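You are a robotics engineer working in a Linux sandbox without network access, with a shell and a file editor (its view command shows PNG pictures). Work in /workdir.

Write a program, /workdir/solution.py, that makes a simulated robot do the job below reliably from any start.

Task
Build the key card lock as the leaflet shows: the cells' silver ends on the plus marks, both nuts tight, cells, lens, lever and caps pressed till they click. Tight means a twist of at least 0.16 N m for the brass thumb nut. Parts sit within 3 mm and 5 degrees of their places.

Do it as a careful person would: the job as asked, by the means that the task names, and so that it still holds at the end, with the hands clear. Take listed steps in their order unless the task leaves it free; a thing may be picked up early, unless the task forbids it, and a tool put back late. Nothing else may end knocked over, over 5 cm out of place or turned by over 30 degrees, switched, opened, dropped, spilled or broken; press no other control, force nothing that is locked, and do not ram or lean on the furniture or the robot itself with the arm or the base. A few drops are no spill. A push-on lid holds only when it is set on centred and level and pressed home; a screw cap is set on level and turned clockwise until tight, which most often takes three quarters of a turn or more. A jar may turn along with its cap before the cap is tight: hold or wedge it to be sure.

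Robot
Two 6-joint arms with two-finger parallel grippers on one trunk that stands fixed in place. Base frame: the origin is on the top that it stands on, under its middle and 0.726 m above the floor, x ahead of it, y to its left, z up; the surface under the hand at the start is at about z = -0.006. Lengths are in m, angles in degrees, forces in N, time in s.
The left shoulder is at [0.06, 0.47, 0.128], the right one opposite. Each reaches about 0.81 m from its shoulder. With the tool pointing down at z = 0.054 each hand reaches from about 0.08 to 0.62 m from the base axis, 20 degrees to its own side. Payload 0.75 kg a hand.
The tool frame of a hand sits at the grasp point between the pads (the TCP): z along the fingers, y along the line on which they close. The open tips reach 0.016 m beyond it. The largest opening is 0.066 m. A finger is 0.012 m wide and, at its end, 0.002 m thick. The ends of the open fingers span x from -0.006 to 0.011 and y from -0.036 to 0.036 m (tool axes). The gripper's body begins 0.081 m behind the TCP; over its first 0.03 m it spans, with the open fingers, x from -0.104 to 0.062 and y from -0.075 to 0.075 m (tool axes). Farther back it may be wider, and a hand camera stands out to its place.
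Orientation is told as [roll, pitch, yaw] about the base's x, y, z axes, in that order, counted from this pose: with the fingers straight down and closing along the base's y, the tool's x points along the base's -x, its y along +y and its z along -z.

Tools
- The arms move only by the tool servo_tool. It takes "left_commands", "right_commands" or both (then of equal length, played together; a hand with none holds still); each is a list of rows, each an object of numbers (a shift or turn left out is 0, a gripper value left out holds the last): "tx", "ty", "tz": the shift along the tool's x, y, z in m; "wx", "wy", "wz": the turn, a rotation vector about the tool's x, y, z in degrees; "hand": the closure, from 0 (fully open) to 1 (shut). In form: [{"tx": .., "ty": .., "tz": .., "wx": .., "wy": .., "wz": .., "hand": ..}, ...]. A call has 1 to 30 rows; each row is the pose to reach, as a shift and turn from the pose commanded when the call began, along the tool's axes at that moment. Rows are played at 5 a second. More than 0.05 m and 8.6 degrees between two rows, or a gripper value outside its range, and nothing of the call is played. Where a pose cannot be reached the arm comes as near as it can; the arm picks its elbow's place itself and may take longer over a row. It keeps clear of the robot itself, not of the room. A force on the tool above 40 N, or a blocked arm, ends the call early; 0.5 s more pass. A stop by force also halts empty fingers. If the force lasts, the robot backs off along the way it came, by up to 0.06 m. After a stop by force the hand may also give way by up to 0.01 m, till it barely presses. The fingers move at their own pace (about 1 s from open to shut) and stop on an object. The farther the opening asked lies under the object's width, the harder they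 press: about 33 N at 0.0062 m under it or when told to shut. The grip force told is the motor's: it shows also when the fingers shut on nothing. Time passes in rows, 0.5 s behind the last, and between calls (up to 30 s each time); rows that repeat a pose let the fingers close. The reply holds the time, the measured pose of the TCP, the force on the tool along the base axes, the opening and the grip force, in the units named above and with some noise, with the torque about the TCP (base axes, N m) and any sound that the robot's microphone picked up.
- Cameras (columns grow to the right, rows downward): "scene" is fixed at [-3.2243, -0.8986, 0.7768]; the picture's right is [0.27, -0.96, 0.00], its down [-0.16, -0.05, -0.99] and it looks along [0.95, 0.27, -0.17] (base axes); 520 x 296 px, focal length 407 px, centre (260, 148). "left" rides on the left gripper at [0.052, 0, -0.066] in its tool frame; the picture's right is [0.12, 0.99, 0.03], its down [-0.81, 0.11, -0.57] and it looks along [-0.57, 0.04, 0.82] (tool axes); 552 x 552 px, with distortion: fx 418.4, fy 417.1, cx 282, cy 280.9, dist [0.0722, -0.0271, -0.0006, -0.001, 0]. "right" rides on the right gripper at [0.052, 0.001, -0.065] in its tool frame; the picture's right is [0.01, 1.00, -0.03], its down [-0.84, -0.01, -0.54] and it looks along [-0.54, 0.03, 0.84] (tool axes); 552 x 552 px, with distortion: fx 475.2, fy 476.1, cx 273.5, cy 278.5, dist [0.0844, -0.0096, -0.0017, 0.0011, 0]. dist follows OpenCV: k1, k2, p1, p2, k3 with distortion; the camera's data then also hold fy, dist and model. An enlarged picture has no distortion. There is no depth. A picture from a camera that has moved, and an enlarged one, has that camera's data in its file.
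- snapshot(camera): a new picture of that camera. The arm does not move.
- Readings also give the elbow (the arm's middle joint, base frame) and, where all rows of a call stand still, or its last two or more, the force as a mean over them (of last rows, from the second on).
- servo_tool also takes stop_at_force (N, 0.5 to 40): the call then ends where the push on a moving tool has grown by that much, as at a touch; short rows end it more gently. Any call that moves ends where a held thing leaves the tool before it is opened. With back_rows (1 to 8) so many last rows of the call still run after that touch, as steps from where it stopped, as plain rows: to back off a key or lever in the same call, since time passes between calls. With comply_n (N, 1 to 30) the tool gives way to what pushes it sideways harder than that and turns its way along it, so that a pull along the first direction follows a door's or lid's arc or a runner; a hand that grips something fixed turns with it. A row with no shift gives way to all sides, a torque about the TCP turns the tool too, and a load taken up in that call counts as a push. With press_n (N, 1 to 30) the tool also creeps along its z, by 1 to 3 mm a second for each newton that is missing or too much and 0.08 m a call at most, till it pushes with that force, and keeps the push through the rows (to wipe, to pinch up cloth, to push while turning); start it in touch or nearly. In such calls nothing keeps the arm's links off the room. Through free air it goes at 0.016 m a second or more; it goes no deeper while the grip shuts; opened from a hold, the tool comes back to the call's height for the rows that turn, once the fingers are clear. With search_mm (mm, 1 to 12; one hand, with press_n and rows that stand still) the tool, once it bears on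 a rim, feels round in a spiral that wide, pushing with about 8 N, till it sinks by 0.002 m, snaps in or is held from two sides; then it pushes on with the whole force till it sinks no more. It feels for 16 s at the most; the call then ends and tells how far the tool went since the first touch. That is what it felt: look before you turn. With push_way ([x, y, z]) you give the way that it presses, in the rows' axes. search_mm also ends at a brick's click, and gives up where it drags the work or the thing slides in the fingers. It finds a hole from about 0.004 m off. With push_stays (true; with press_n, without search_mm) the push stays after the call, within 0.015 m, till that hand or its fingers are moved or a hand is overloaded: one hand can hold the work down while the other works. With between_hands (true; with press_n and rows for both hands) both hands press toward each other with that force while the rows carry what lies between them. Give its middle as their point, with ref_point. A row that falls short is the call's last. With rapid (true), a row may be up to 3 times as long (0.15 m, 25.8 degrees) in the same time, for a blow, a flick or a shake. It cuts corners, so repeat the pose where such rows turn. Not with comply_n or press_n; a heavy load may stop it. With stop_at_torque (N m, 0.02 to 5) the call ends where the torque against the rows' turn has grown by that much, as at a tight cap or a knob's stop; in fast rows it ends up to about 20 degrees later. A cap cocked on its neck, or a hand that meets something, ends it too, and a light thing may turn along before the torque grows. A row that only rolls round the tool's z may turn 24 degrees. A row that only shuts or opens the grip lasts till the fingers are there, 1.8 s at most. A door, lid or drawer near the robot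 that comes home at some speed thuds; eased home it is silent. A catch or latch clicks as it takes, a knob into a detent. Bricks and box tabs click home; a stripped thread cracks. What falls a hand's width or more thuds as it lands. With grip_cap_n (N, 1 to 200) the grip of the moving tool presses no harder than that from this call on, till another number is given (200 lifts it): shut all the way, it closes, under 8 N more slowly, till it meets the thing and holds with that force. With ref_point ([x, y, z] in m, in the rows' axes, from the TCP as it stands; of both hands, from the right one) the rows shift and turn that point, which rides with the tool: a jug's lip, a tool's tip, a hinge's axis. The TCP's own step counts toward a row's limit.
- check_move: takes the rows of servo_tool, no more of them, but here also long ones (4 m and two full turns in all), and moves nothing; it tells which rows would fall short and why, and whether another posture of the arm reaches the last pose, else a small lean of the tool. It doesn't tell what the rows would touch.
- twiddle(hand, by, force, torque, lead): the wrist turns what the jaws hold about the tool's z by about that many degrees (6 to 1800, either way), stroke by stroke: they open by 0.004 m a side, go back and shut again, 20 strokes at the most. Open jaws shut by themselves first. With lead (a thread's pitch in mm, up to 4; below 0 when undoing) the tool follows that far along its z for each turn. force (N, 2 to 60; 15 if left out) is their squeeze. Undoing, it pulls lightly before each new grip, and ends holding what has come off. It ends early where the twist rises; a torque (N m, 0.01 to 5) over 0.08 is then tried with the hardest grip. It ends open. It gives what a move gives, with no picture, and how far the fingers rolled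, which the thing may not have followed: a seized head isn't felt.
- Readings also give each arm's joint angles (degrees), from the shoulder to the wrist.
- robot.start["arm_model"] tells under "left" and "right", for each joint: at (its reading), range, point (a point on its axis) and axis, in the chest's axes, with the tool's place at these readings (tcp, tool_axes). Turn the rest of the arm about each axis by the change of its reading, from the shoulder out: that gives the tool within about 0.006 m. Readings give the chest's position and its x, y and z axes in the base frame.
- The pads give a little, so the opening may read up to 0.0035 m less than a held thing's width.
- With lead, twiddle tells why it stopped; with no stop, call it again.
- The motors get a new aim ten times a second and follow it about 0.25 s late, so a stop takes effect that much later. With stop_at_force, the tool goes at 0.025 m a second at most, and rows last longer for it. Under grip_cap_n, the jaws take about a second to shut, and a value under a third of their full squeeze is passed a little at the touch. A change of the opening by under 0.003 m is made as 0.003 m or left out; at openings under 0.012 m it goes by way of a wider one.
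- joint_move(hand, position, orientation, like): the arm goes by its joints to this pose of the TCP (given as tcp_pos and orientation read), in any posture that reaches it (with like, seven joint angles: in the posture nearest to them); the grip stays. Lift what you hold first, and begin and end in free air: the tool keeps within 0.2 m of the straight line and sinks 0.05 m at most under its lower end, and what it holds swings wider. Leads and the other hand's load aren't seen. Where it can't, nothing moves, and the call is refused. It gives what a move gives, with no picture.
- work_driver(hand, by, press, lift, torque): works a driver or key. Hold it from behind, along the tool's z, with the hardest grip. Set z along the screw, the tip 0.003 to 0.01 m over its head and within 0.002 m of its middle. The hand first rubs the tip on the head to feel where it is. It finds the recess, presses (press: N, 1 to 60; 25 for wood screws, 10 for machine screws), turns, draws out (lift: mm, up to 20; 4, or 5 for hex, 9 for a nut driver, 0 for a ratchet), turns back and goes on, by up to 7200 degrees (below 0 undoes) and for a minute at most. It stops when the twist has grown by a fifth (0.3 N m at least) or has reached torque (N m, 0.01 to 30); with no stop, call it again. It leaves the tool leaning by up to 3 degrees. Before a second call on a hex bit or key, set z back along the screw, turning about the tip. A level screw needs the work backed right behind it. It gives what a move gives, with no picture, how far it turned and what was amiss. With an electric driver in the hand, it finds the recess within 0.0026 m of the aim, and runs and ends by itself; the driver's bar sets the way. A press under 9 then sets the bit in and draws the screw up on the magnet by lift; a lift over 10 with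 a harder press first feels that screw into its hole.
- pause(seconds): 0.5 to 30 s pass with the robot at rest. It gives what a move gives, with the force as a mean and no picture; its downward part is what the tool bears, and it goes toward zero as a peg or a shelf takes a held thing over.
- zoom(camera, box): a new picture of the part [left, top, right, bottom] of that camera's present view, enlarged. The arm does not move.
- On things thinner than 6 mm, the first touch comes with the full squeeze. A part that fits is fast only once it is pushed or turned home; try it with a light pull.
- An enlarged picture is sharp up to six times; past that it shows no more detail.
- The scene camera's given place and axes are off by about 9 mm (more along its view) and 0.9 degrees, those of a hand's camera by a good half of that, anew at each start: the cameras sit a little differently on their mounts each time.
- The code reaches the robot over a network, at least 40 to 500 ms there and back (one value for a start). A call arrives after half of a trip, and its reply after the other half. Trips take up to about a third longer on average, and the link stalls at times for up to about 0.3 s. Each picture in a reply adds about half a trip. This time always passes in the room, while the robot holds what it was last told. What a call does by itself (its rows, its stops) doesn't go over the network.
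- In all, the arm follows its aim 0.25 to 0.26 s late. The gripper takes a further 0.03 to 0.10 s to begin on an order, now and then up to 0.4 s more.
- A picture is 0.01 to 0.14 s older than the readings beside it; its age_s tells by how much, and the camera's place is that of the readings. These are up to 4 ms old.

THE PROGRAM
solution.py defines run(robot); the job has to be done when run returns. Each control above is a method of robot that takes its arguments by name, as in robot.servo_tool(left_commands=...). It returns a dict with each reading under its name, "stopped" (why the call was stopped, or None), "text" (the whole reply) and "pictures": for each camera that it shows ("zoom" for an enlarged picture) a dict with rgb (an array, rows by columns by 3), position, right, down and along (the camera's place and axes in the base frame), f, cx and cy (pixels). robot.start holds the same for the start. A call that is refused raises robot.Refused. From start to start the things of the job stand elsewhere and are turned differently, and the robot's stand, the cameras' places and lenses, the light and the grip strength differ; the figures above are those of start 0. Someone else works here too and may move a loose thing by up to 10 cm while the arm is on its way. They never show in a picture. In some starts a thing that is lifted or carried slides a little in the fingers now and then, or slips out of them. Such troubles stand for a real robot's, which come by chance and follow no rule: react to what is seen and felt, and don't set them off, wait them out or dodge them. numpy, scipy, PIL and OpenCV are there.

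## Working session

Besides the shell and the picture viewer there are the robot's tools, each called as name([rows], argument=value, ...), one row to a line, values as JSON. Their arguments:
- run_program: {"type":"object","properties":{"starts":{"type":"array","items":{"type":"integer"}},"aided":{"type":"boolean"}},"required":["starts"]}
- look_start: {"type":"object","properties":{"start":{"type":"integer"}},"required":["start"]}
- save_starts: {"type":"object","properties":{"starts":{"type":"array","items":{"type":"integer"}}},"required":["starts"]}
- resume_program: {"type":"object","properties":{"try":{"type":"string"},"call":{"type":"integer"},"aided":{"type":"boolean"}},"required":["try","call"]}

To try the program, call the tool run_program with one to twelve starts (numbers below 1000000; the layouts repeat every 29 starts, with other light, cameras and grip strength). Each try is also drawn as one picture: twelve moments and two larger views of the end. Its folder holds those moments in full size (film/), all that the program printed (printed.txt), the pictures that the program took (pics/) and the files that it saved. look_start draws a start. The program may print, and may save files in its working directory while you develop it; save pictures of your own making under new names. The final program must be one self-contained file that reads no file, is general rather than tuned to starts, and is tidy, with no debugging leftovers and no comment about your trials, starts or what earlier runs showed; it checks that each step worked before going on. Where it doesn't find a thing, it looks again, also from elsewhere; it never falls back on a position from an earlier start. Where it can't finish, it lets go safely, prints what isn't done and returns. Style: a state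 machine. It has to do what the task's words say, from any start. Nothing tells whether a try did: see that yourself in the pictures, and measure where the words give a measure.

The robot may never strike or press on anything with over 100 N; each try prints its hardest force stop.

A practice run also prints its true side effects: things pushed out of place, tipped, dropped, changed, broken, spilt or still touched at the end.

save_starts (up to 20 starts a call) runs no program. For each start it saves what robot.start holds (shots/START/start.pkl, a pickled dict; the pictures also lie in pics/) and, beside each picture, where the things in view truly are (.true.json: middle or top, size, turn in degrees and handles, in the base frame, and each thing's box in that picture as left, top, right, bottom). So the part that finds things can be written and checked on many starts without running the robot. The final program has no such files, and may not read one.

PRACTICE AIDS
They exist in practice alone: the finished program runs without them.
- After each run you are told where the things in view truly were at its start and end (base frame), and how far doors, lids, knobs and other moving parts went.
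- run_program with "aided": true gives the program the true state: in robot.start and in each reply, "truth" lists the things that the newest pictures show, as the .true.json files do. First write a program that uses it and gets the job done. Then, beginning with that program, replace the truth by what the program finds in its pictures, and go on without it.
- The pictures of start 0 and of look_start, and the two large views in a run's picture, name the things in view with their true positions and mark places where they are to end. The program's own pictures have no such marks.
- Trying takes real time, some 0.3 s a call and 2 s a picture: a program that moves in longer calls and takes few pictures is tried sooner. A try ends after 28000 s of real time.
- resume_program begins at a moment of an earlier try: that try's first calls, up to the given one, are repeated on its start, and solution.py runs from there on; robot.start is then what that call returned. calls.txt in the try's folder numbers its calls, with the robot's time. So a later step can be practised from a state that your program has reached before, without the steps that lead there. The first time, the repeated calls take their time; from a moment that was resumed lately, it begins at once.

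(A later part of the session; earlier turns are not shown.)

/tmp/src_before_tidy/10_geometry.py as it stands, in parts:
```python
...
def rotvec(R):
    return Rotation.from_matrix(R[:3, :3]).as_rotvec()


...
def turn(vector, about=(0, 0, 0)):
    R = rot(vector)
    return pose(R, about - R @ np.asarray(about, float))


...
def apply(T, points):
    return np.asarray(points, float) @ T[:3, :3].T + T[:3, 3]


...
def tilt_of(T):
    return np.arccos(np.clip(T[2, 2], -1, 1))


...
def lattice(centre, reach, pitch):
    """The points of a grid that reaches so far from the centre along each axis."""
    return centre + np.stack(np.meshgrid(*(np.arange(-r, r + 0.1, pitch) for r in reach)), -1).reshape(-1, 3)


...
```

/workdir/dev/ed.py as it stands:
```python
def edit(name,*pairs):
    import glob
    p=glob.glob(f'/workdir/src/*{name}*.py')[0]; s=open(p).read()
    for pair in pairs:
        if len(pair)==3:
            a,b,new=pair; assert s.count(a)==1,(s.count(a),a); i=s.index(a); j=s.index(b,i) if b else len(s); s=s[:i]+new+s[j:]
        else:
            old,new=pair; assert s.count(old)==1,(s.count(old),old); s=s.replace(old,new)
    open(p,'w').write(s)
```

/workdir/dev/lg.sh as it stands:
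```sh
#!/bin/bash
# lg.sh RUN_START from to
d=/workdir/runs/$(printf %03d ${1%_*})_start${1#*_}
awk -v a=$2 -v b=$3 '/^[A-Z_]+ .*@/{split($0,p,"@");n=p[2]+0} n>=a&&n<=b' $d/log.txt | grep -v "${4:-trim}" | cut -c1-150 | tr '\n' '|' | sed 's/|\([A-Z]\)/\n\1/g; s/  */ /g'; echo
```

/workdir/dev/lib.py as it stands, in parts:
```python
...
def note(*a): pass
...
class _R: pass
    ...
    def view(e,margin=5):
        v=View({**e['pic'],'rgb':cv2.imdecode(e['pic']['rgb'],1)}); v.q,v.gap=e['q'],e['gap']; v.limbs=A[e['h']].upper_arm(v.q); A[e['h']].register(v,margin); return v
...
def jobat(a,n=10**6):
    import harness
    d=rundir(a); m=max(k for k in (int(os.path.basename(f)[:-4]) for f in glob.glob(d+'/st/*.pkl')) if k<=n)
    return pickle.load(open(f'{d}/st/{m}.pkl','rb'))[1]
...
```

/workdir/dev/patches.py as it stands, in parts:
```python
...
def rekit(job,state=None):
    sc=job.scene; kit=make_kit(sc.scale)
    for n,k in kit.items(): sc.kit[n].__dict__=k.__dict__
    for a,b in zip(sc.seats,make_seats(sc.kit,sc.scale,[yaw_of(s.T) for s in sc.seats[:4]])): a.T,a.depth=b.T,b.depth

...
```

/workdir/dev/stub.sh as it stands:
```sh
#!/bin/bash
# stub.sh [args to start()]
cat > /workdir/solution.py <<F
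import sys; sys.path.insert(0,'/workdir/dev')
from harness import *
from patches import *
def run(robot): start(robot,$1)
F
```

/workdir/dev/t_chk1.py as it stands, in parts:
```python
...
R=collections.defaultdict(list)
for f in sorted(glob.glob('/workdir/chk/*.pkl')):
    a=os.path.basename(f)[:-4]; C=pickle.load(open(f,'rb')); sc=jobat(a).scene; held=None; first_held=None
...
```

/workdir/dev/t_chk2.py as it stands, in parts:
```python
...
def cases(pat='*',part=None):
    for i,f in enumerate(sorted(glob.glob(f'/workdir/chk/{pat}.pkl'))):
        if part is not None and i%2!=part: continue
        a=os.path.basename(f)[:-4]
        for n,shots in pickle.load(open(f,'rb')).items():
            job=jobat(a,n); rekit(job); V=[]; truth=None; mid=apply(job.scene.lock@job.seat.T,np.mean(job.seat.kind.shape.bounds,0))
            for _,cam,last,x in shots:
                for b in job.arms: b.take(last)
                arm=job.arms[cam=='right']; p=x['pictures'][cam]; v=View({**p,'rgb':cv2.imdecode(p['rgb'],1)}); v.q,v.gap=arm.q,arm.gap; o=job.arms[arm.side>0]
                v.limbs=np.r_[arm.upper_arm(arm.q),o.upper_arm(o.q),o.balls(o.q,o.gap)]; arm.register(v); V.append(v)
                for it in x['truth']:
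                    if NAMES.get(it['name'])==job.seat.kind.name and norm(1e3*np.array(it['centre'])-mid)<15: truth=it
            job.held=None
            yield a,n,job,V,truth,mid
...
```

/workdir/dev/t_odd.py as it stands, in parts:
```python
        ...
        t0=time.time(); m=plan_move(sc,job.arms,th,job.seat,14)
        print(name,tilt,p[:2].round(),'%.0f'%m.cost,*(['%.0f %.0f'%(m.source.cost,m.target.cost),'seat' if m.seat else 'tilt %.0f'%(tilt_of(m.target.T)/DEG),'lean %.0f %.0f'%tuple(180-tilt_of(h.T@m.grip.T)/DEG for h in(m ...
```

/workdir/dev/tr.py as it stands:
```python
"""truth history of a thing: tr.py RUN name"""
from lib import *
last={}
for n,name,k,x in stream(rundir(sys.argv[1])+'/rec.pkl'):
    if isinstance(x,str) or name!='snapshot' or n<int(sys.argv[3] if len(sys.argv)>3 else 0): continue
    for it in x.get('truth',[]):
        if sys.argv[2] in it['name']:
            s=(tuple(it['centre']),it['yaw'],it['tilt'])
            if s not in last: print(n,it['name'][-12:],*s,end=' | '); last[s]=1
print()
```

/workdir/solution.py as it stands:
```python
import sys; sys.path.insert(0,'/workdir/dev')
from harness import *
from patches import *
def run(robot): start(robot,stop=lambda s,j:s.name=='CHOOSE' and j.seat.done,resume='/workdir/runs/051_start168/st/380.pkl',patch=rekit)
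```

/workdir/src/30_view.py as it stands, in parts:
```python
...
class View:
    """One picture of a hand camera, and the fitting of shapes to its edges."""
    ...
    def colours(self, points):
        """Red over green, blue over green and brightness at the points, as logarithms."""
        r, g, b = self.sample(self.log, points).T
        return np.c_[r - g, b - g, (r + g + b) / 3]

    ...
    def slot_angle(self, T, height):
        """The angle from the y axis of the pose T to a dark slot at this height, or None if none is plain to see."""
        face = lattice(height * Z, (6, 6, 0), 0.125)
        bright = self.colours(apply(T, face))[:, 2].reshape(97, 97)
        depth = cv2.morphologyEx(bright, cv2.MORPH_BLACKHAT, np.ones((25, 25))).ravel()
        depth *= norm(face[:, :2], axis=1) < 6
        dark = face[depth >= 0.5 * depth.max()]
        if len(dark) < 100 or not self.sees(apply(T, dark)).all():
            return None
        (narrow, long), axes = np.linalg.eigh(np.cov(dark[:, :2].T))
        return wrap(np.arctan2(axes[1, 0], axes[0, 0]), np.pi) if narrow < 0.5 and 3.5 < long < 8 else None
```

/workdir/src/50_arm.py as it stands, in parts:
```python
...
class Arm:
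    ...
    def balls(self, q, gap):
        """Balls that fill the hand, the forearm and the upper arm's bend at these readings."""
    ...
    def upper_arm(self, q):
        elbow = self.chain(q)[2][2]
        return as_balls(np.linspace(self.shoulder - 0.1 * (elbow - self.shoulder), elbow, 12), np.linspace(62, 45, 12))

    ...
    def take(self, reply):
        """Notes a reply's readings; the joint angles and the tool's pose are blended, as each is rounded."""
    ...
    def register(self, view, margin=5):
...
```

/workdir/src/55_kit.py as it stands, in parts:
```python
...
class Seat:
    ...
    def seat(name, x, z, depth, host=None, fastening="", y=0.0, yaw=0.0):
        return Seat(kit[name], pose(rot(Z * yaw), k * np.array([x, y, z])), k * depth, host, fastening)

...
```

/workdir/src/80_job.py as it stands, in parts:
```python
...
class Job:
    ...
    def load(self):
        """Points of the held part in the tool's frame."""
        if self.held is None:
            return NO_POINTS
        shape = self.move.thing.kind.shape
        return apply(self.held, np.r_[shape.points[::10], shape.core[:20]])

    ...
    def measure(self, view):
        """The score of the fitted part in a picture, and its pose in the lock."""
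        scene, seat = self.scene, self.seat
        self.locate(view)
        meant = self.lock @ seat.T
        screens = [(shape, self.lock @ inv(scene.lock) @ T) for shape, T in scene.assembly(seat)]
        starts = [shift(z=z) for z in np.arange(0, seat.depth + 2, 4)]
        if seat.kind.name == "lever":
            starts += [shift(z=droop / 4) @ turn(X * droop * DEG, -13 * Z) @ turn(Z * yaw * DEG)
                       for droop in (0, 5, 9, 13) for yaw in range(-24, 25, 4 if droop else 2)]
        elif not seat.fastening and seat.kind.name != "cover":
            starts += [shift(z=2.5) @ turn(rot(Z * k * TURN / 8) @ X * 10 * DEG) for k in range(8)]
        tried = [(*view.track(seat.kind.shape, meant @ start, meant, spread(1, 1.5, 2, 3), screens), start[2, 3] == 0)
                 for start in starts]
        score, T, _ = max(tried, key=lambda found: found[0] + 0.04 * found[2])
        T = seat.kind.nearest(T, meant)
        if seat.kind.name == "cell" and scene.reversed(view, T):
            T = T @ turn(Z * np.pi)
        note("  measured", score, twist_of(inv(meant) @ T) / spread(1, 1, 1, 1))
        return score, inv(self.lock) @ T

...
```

View /workdir/view/a.png

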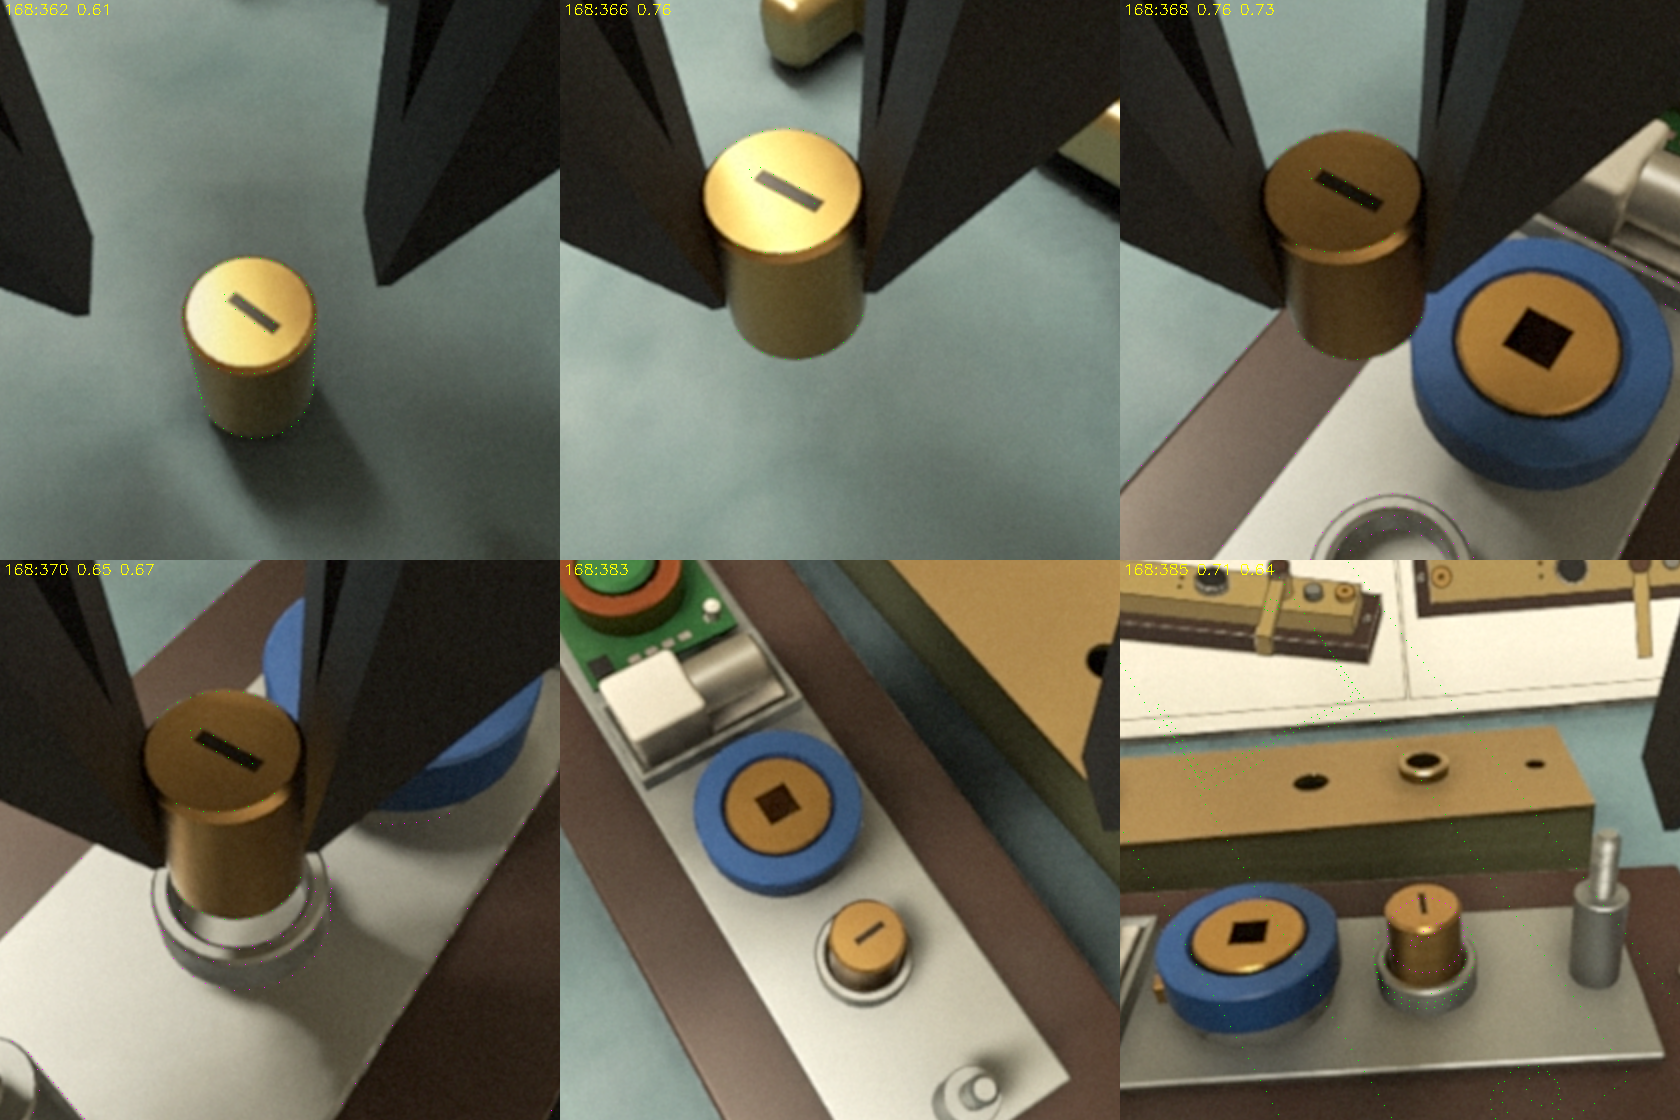

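```bash
cd /workdir/dev; cat > t_tmp.py <<'E'
from ed import edit
edit('80_job',("""        turned = min((rotvec(off) for off, _ in found), key=norm)
        note("  sits", kind.name, score, miss, turned / DEG, seat.fastened)
        error = max(norm(miss) / 2.6, norm(turned) / DEG / (4.5 if seat.fastening or effort.flaws > 2 else 3.5))
""","""        turns = [norm(rotvec(off)) / DEG for off, _ in found]
        note("  sits", kind.name, score, miss, np.array(turns), seat.fastened)
        error = max(norm(miss) / 2.6, min(turns) / 4.5)
        doubt = not seat.fastening and effort.flaws < 3 and max(turns) > 3.5
"""),
("""error < 1 + 0.4 * lenient:""","""error < 1 + 0.4 * lenient and not doubt:"""),
("""norm(turned) < 12 * DEG and not effort.regripped:""","""min(turns) < 12 and (error < 1 or not effort.regripped):"""))
E
python t_tmp.py; grep -n "sits" *.py | cut -c1-200
```

```text
digest.py:17:            elif l.startswith('  sits'):
digest.py:19:                if x[0]<.4 or a>2.3 or b>3.5: ev.append((f'sits {st[2]} {x[0]} {a:.1f}mm {b:.1f}deg',st[3]))
stats.py:12:            if w[0]=='sits': D[k]['sits'].append(x[0]); D[k]['-miss'].append(np.linalg.norm(x[1:4])); D[k]['-turn'].append(np.linalg.norm(x[4:7]))
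t_lev.py:6:    chk=re.findall(r'CHECK lever @(\d+)(.*?)sits',L,re.S)[0]; ns+=[int(x) for x in re.findall(r'# (\d+)',chk[1])]
t_tmp.py:3:        note("  sits", kind.name, score, miss, turned / DEG, seat.fastened)
t_tmp.py:6:        note("  sits", kind.name, score, miss, np.array(turns), seat.fastened)
```

resume_program(try="051_start168", call=380, aided=true)

```text
start 168: the program ran to its end; ended at 803 s after 5 calls; force stops 0; side effects: none; picture: runs/056_start168/film.png
truly, at the start (base frame, m): circuit board middle [0.585, 0.365, 0.005], turned 81.0 degrees; lock motor middle [0.514, -0.3, 0.007], turned -111.0 degrees; spring ring middle [0.207, -0.441, 0.004], turned -11.0 degrees; square spindle middle [0.269, -0.181, 0.027], turned -20.0 degrees; key cylinder middle [0.412, -0.36, 0.009], turned 98.0 degrees; lock cover middle [0.394, 0.027, 0.015], turned -91.0 degrees; orange lock cell middle [0.579, 0.306, 0.005], turned -2.0 degrees; orange lock cell middle [0.433, 0.338, 0.005], turned 159.0 degrees; orange lock cell middle [0.37, 0.23, 0.005], turned 21.0 degrees; brass thumb nut middle [0.389, -0.208, 0.005], turned -26.0 degrees; reader lens middle [0.236, -0.268, 0.004], turned 101.0 degrees; keyhole cap middle [0.264, 0.332, 0.004], turned -48.0 degrees; door lever middle [0.392, -0.287, 0.009], turned -176.0 degrees; wooden spindle holder middle [0.269, -0.181, 0.009], turned -127.0 degrees; card lock leaflet middle [0.586, -0.039, 0.135], turned -91.0 degrees; carton of blank cards middle [0.487, -0.479, 0.03], turned -46.0 degrees
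truly, at the end (base frame, m): circuit board middle [0.299, 0.039, 0.04], turned -96.0 degrees; reader coil middle [0.299, 0.039, 0.039], turned 112.0 degrees; lock motor middle [0.296, 0.0, 0.038], turned -94.0 degrees; lever hub middle [0.294, -0.034, 0.038], turned -94.0 degrees; spring ring middle [0.293, -0.039, 0.04], turned -73.0 degrees; square spindle middle [0.269, -0.181, 0.027], turned -20.0 degrees; key cylinder middle [0.29, -0.077, 0.04], turned 90.0 degrees; lock cover middle [0.394, 0.027, 0.015], turned -91.0 degrees; brass thumb nut middle [0.389, -0.208, 0.005], turned -26.0 degrees; brass thumb nut middle [0.276, 0.561, 0.005], turned -73.0 degrees; reader lens middle [0.236, -0.268, 0.004], turned 101.0 degrees; keyhole cap middle [0.264, 0.332, 0.004], turned -48.0 degrees; door lever middle [0.392, -0.287, 0.009], turned -176.0 degrees; wooden spindle holder middle [0.269, -0.181, 0.009], turned -127.0 degrees; card lock leaflet middle [0.586, -0.039, 0.135], turned -91.0 degrees; carton of spare cells middle [0.552, 0.592, 0.03], turned -95.0 degrees
sim 802 real 8 cpu 2
```

```bash
cd /workdir/dev; ./lg.sh 56_168 0 90 "trim\|route\|off\|located" | cut -c1-700; python tr.py 56_168 "key cylinder"; ./stub.sh "stop=lambda s,j:s.name=='CHOOSE' and j.seat.done,resume='/workdir/runs/051_start178/st/470.pkl',patch=rekit"
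```

```text
CHECK key cylinder @0 t=0| # 3| # 5| measured 0.63 [-0.01 0.07 -0.54 -0.41 -0.34 0.28]| measured 0.66 [0.04 0.16 -0.42 0.09 -0.53 3.39]| sits key cylinder 0.66 [-0.06 0.12 -0.39] [0.6 3.43] False
CHOOSE key cylinder @5 t=802|
3 key cylinder (0.29, -0.077, 0.04) 90.0 0 | 
```

resume_program(try="051_start178", call=470, aided=true)

```text
start 178: the program ran to its end; ended at 808 s after 26 calls; force stops 0; side effects: none; picture: runs/057_start178/film.png
truly, at the start (base frame, m): circuit board middle [0.077, 0.266, 0.005], turned -51.0 degrees; reader coil middle [0.296, -0.431, 0.004], turned 122.0 degrees; lock motor middle [0.452, 0.295, 0.007], turned 8.0 degrees; lever hub middle [0.239, -0.392, 0.007], turned 139.0 degrees; spring ring middle [0.23, 0.237, 0.004], turned -33.0 degrees; square spindle middle [0.374, -0.253, 0.027], turned -17.0 degrees; key cylinder middle [0.407, -0.33, 0.009], turned -78.0 degrees; lock cover middle [0.373, -0.037, 0.014], turned -91.0 degrees; orange lock cell middle [0.297, 0.192, 0.005], turned -51.0 degrees; orange lock cell middle [0.292, 0.353, 0.005], turned -122.0 degrees; orange lock cell middle [0.385, 0.22, 0.005], turned 84.0 degrees; brass thumb nut middle [0.254, -0.456, 0.005], turned -36.0 degrees; brass thumb nut middle [0.199, 0.166, 0.005], turned -33.0 degrees; reader lens middle [0.496, -0.504, 0.004], turned 90.0 degrees; door lever middle [0.174, -0.166, 0.009], turned 80.0 degrees; lever cap middle [0.062, -0.063, 0.004], turned 89.0 degrees
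truly, at the end (base frame, m): circuit board middle [0.248, -0.102, 0.04], turned -92.0 degrees; reader coil middle [0.248, -0.102, 0.039], turned -109.0 degrees; lock motor middle [0.246, -0.142, 0.038], turned -92.0 degrees; lever hub middle [0.245, -0.175, 0.037], turned -92.0 degrees; spring ring middle [0.245, -0.18, 0.04], turned 42.0 degrees; square spindle middle [0.245, -0.18, 0.054], turned -92.0 degrees; key cylinder middle [0.244, -0.217, 0.04], turned 89.0 degrees; lock cover middle [0.373, -0.037, 0.014], turned -91.0 degrees; orange lock cell middle [0.236, 0.007, 0.037], turned -91.0 degrees; orange lock cell middle [0.264, -0.048, 0.037], turned -92.0 degrees; orange lock cell middle [0.265, 0.006, 0.039], turned -92.0 degrees; orange lock cell middle [0.234, -0.047, 0.037], turned -91.0 degrees; brass thumb nut middle [0.199, 0.166, 0.005], turned -33.0 degrees; reader lens middle [0.496, -0.504, 0.004], turned 90.0 degrees; door lever middle [0.174, -0.166, 0.009], turned 80.0 degrees; lever cap middle [0.062, -0.063, 0.004], turned 89.0 degrees
sim 808 real 37 cpu 6
```

```bash
cd /workdir/dev; ./lg.sh 57_178 0 90 "trim\|route\|off\|located" | cut -c1-700; python tr.py 57_178 "square spindle"; python tr.py 57_178 "lever hub"
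```

```text
CHECK spindle @0 t=0| # 3| # 5| measured 0.68 [0.58 0.03 -0.32 0.63 0.67 3.79]| measured 0.61 [0.51 -0.41 -1. 1.13 -0.01 2.15]| sits spindle 0.68 [0.61 -0.06 -1.4 ] [3.9 2.43] False
CHECK spindle @5 t=776| # 7| # 9| measured 0.63 [0.53 0.01 -0.2 0.38 0.94 4.3 ]| measured 0.69 [0.64 -0.19 -1.14 1.24 0.39 3.55]| sits spindle 0.69 [0.59 -0.07 -1.43] [4.42 3.78] False
REGRIP spindle @9 t=782| # 12| glided [-0.56 -0.45 -0.56]| landed [-0.23 -0.37 -0.66]| # 17| held 0.47 6.20 [1.05 0.09 -0.32 -0.56 1.12 0.15]
PUSH spindle @18 t=797| push 2.00 [-0.08 2.06 -0.71] [0.36 0.34 -0.33] [-0.7 0.2 0.3] 6.20
CHECK spindle @21 t=801| # 24| # 26| measured 0.72 [0.01 -0.25 -0.48 -0.14 0.48 -0.55]| measured 0.70 [-0.08 -0.4 -0.97 1.07 0.71 -0.08]| sits spindle 0.72 [-0.12 -0.32 -1.3 ] [0.74 1.28] False
CHOOSE spindle @26 t=808|
3 uare spindle (0.245, -0.181, 0.054) -87.0 0 | 17 uare spindle (0.245, -0.181, 0.054) -89.0 2 | 24 uare spindle (0.245, -0.18, 0.054) -92.0 0 | 
3 lever hub (0.245, -0.176, 0.037) -90.0 0 | 17 lever hub (0.245, -0.175, 0.037) -89.0 0 | 24 lever hub (0.245, -0.175, 0.037) -92.0 0 | 
```

```bash
cd /workdir/dev; python t_chk0.py 52 >/dev/null; cat > t_chk6.py <<'E'
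from t_chk2 import *
def stat(self,T,height):
    face = lattice(height * Z, (6, 6, 0), 0.125)
    bright = self.colours(apply(T, face))[:, 2].reshape(97, 97)
    depth = cv2.morphologyEx(bright, cv2.MORPH_BLACKHAT, np.ones((25, 25))).ravel()
    depth *= norm(face[:, :2], axis=1) < 6
    dark = face[depth >= 0.5 * depth.max()]
    (narrow, long), axes = np.linalg.eigh(np.cov(dark[:, :2].T))
    return (len(dark),narrow,long,depth.max()),bright
import t_chk2
tiles=[]
for f in sorted(glob.glob('/workdir/chk/*.pkl')):
    a=os.path.basename(f)[:-4]; r,s=a.split('_')
    L=open(f'/workdir/runs/{int(r):03d}_start{s}/log.txt').read(); ns=[int(x) for x in re.findall(r'CHECK key cylinder @(\d+)',L)]
    if not ns: continue
    S=pickle.load(open(f,'rb'))
    for n in ns:
        if n not in S: continue
        job=jobat(a,n); rekit(job); job.held=None; o=[]
        for _,cam,last,x in S[n]:
            for b in job.arms: b.take(last)
            arm=job.arms[cam=='right']; p=x['pictures'][cam]; v=View({**p,'rgb':cv2.imdecode(p['rgb'],1)}); v.q,v.gap=arm.q,arm.gap; ot=job.arms[arm.side>0]
            v.limbs=np.r_[arm.upper_arm(arm.q),ot.upper_arm(ot.q),ot.balls(ot.q,ot.gap)]; arm.register(v)
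            try: sc,T=job.measure(v)
            except Setback: continue
            st,b=stat(v,job.lock@T,job.seat.kind.shape.slot); ok=v.slot_angle(job.lock@T,job.seat.kind.shape.slot) is not None
            if not ok:
                print(a,n,'%.2f'%sc,'%d %.2f %.1f %.2f'%st,'tilt %.0f'%(tilt_of(T)/DEG))
                t=cv2.normalize(b,None,0,255,cv2.NORM_MINMAX).astype(np.uint8); t=cv2.resize(t,None,fx=2,fy=2); cv2.putText(t,a,(2,12),0,.45,255); tiles.append(t)
tiles+=[tiles[0]*0]*(-len(tiles)%6); cv2.imwrite('/workdir/view/a.png',np.vstack([np.hstack(tiles[i:i+6]) for i in range(0,len(tiles),6)]))
E
python t_chk6.py
```

```text
39_129 393 0.42 283 8.01 21.3 0.22 tilt 11
39_129 393 0.21 286 1.74 14.0 0.28 tilt 9
39_129 398 0.49 1243 0.47 9.9 0.30 tilt 11
39_129 398 0.13 264 4.41 12.5 0.30 tilt 0
43_138 934 0.65 544 0.17 3.3 0.67 tilt 1
43_139 537 0.48 211 0.67 16.3 0.04 tilt 0
43_139 537 0.63 9 0.00 0.3 0.28 tilt 0
46_144 384 0.70 535 0.15 3.5 0.61 tilt 1
46_144 384 0.68 602 0.20 3.2 0.63 tilt 1
46_145 444 0.61 504 0.14 3.4 0.66 tilt 1
46_148 410 0.32 605 0.53 8.3 0.74 tilt 13
46_148 415 0.44 161 0.06 1.9 1.01 tilt 14
47_154 388 0.53 556 0.16 3.3 0.55 tilt 1
55_168 0 0.66 525 0.15 3.4 0.75 tilt 1
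56_168 0 0.63 514 0.14 3.4 0.75 tilt 1
```

View /workdir/view/a.png

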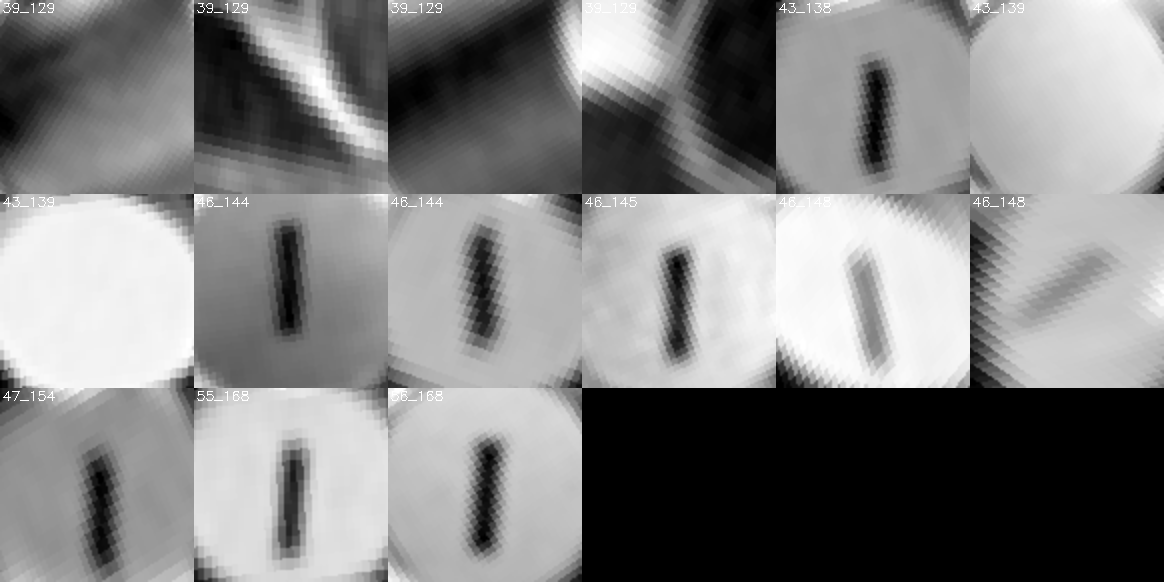

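```bash
cd /workdir/dev; cat > t_tmp.py <<'E'
from ed import edit
edit('30_view',("narrow < 0.5 and 3.5 < long < 8","narrow < 0.5 and 2.6 < long < 8"),
("bright = self.colours(apply(T, face))[:, 2].reshape(97, 97)","bright = cv2.GaussianBlur(self.colours(apply(T, face))[:, 2].reshape(97, 97), (0, 0), 1.5)"))
edit('80_job',("""            T = T @ turn(Z * np.pi)
        note("  measured\"""","""            T = T @ turn(Z * np.pi)
        if seat.kind.shape.slot and view.slot_angle(T, seat.kind.shape.slot) is None:
            score /= 2
        note("  measured\""""))
E
python t_tmp.py; python t_chk6.py; sed -n 15,22p digest.py
```

```text
39_129 393 0.21 283 8.01 21.3 0.22 tilt 11
39_129 393 0.10 286 1.74 14.0 0.28 tilt 9
39_129 398 0.25 1243 0.47 9.9 0.30 tilt 11
39_129 398 0.07 264 4.41 12.5 0.30 tilt 0
43_139 537 0.24 211 0.67 16.3 0.04 tilt 0
43_139 537 0.31 9 0.00 0.3 0.28 tilt 0
46_148 415 0.22 107 0.17 4.4 0.86 tilt 14
            elif 'Traceback' in l: ev.append(('!CRASH',st[3]))
            elif l.startswith('   route') and float(l.split()[2])<-3: ev.append((f'route{float(l.split()[2]):.0f}',st[3]))
            elif l.startswith('  sits'):
                x=[float(a) for a in re.findall(r'-?\d+\.\d*',l)]; a,b=(sum(v*v for v in x[i:i+3])**.5 for i in(1,4))
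                if x[0]<.4 or a>2.3 or b>3.5: ev.append((f'sits {st[2]} {x[0]} {a:.1f}mm {b:.1f}deg',st[3]))
        print(f.split('/')[3][9:],st[1],st[2],'|','; '.join(f"{k}{' x%d'%cnt[k] if cnt[k]>1 else ''} @{n}" for k,n in ev))
```

```bash
cd /workdir/dev; ./stub.sh "stop=lambda s,j:s.name=='CHOOSE' and j.seat.done,resume='/workdir/runs/046_start148/st/410.pkl',patch=rekit"
```

```text
(no output)
```

resume_program(try="046_start148", call=410, aided=true)

```text
start 148: the program ran to its end; ended at 755 s after 31 calls; force stops 0; side effects: none; picture: runs/058_start148/film.png
truly, at the start (base frame, m): circuit board middle [0.203, 0.238, 0.005], turned -150.0 degrees; reader coil middle [-0.04, 0.193, 0.003], turned -173.0 degrees; lock motor middle [-0.045, 0.28, 0.007], turned -118.0 degrees; lever hub middle [0.069, 0.151, 0.006], turned 90.0 degrees; spring ring middle [0.232, -0.516, 0.003], turned -4.0 degrees; square spindle middle [0.297, -0.288, 0.029], turned 10.0 degrees; key cylinder middle [0.287, -0.413, 0.009], turned 18.0 degrees; lock cover middle [0.317, -0.072, 0.015], turned -79.0 degrees; orange lock cell middle [0.158, 0.349, 0.004], turned -176.0 degrees; orange lock cell middle [0.605, -0.38, 0.004], turned 35.0 degrees; orange lock cell middle [0.288, 0.173, 0.004], turned -148.0 degrees; orange lock cell middle [0.297, 0.283, 0.004], turned 178.0 degrees; brass thumb nut middle [0.445, -0.385, 0.004], turned 179.0 degrees; brass thumb nut middle [0.197, -0.377, 0.004], turned 99.0 degrees; reader lens middle [0.118, -0.057, 0.004], turned 43.0 degrees; keyhole cap middle [0.38, -0.353, 0.003], turned -75.0 degrees
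truly, at the end (base frame, m): circuit board middle [0.21, -0.032, 0.042], turned -79.0 degrees; reader coil middle [0.211, -0.033, 0.042], turned -147.0 degrees; lock motor middle [0.218, -0.073, 0.04], turned -79.0 degrees; lever hub middle [0.225, -0.11, 0.04], turned -81.0 degrees; spring ring middle [0.226, -0.116, 0.042], turned -101.0 degrees; key cylinder middle [0.233, -0.155, 0.042], turned 100.0 degrees; lock cover middle [0.317, -0.072, 0.015], turned -79.0 degrees; orange lock cell middle [0.215, 0.031, 0.04], turned -80.0 degrees; orange lock cell middle [0.205, 0.089, 0.04], turned -79.0 degrees; orange lock cell middle [0.184, 0.025, 0.04], turned -79.0 degrees; orange lock cell middle [0.173, 0.083, 0.041], turned -79.0 degrees; brass thumb nut middle [0.445, -0.385, 0.004], turned 179.0 degrees; reader lens middle [0.118, -0.057, 0.004], turned 43.0 degrees; keyhole cap middle [0.38, -0.353, 0.003], turned -75.0 degrees; door lever middle [0.494, -0.271, 0.009], turned -179.0 degrees; lever cap middle [0.189, 0.311, 0.003], turned -116.0 degrees
sim 755 real 41 cpu 5
```

```bash
cd /workdir/dev; ./lg.sh 58_148 0 150 "trim\|route\|off\|located" | cut -c1-500; python tr.py 58_148 "key cylinder"
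```

```text
CHECK key cylinder @0 t=0| # 3| # 5| measured 0.43 [-1.5 0.73 3.36 -1.81 -12.78 -3.04]| measured 0.18 [-0.94 0.1 2.53 -0.19 -11.8 -0.22]| sits key cylinder 0.43 [-4.15 1.27 2.24] [13.26] False
CHOOSE key cylinder @5 t=718| plan key cylinder right cost 1 (0,1) gaps 31,24 from [ 234. -155.] to seat lean 3
INSPECT key cylinder @5 t=718| # 7| seen key cylinder 0.70 [-0.54 0.47 -0.61 0.01 -0. 2.67]
PICK key cylinder @7 t=721| # 10| close 0.68 [-0.36 -0.14 -0.18 0.03 -0.04 0.88]| glided [-0.52 -1.3 -0.72]| landed [-0.52 -1.3 -0.72]| gripped 15.70 17.18 [1.09 0.92 -2.11 -0.3 0.22 0.24] [-1.9 -1.2 0.7]| # 14| held 0.66 15.70 [1.45 -0.03 -1.84 0.1 -9.39 2.2 ]
CARRY key cylinder @14 t=730| # 16| held 0.76 15.70 [1.08 -0.02 -1.25 0.2 -9.07 3.1 ]
LINE_UP key cylinder @16 t=733| # 18| held 0.72 15.70 [0.94 0.01 -1.15 0.4 -7.27 2.84]
PUSH key cylinder @22 t=742| push 2.00 [-0.37 0.33 6.76] [1.23 1.16 0.34] [0.3 -0.3 0.9] 15.70| push 2.00 [-0.55 0.21 0.1 ] [0.07 0.31 -0.05] [0.8 2.7 2.5] 15.70
CHECK key cylinder @26 t=748| # 29| # 31| measured 0.76 [0.18 -0.48 -0.53 -0.32 0.35 0.29]| measured 0.70 [0.02 0.05 -0.33 0.97 0.4 -0.16]| sits key cylinder 0.76 [0.27 -0.4 -0.19] [0.56 1.06] False
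CHOOSE key cylinder @31 t=755|
3 key cylinder (0.233, -0.152, 0.045) 101.0 22 | 14 key cylinder (0.233, -0.152, 0.093) 99.0 23 | 16 key cylinder (0.237, -0.178, 0.068) 100.0 0 | 18 key cylinder (0.234, -0.153, 0.055) 101.0 0 | 29 key cylinder (0.233, -0.155, 0.042) 100.0 0 | 
```

```bash
cd /workdir/dev; python - <<'E'
s=open('digest.py').read()
s=s.replace("a,b=(sum(v*v for v in x[i:i+3])**.5 for i in(1,4))","a,b=sum(v*v for v in x[1:4])**.5,max(x[4:])")
open('digest.py','w').write(s)
E
./stub.sh "stop=lambda s,j:j.effort.setbacks>8 or j.effort.searches>1"; df -h /workdir | tail -1
```

```text
/dev/vda        252G   24G   58G  30% /
```

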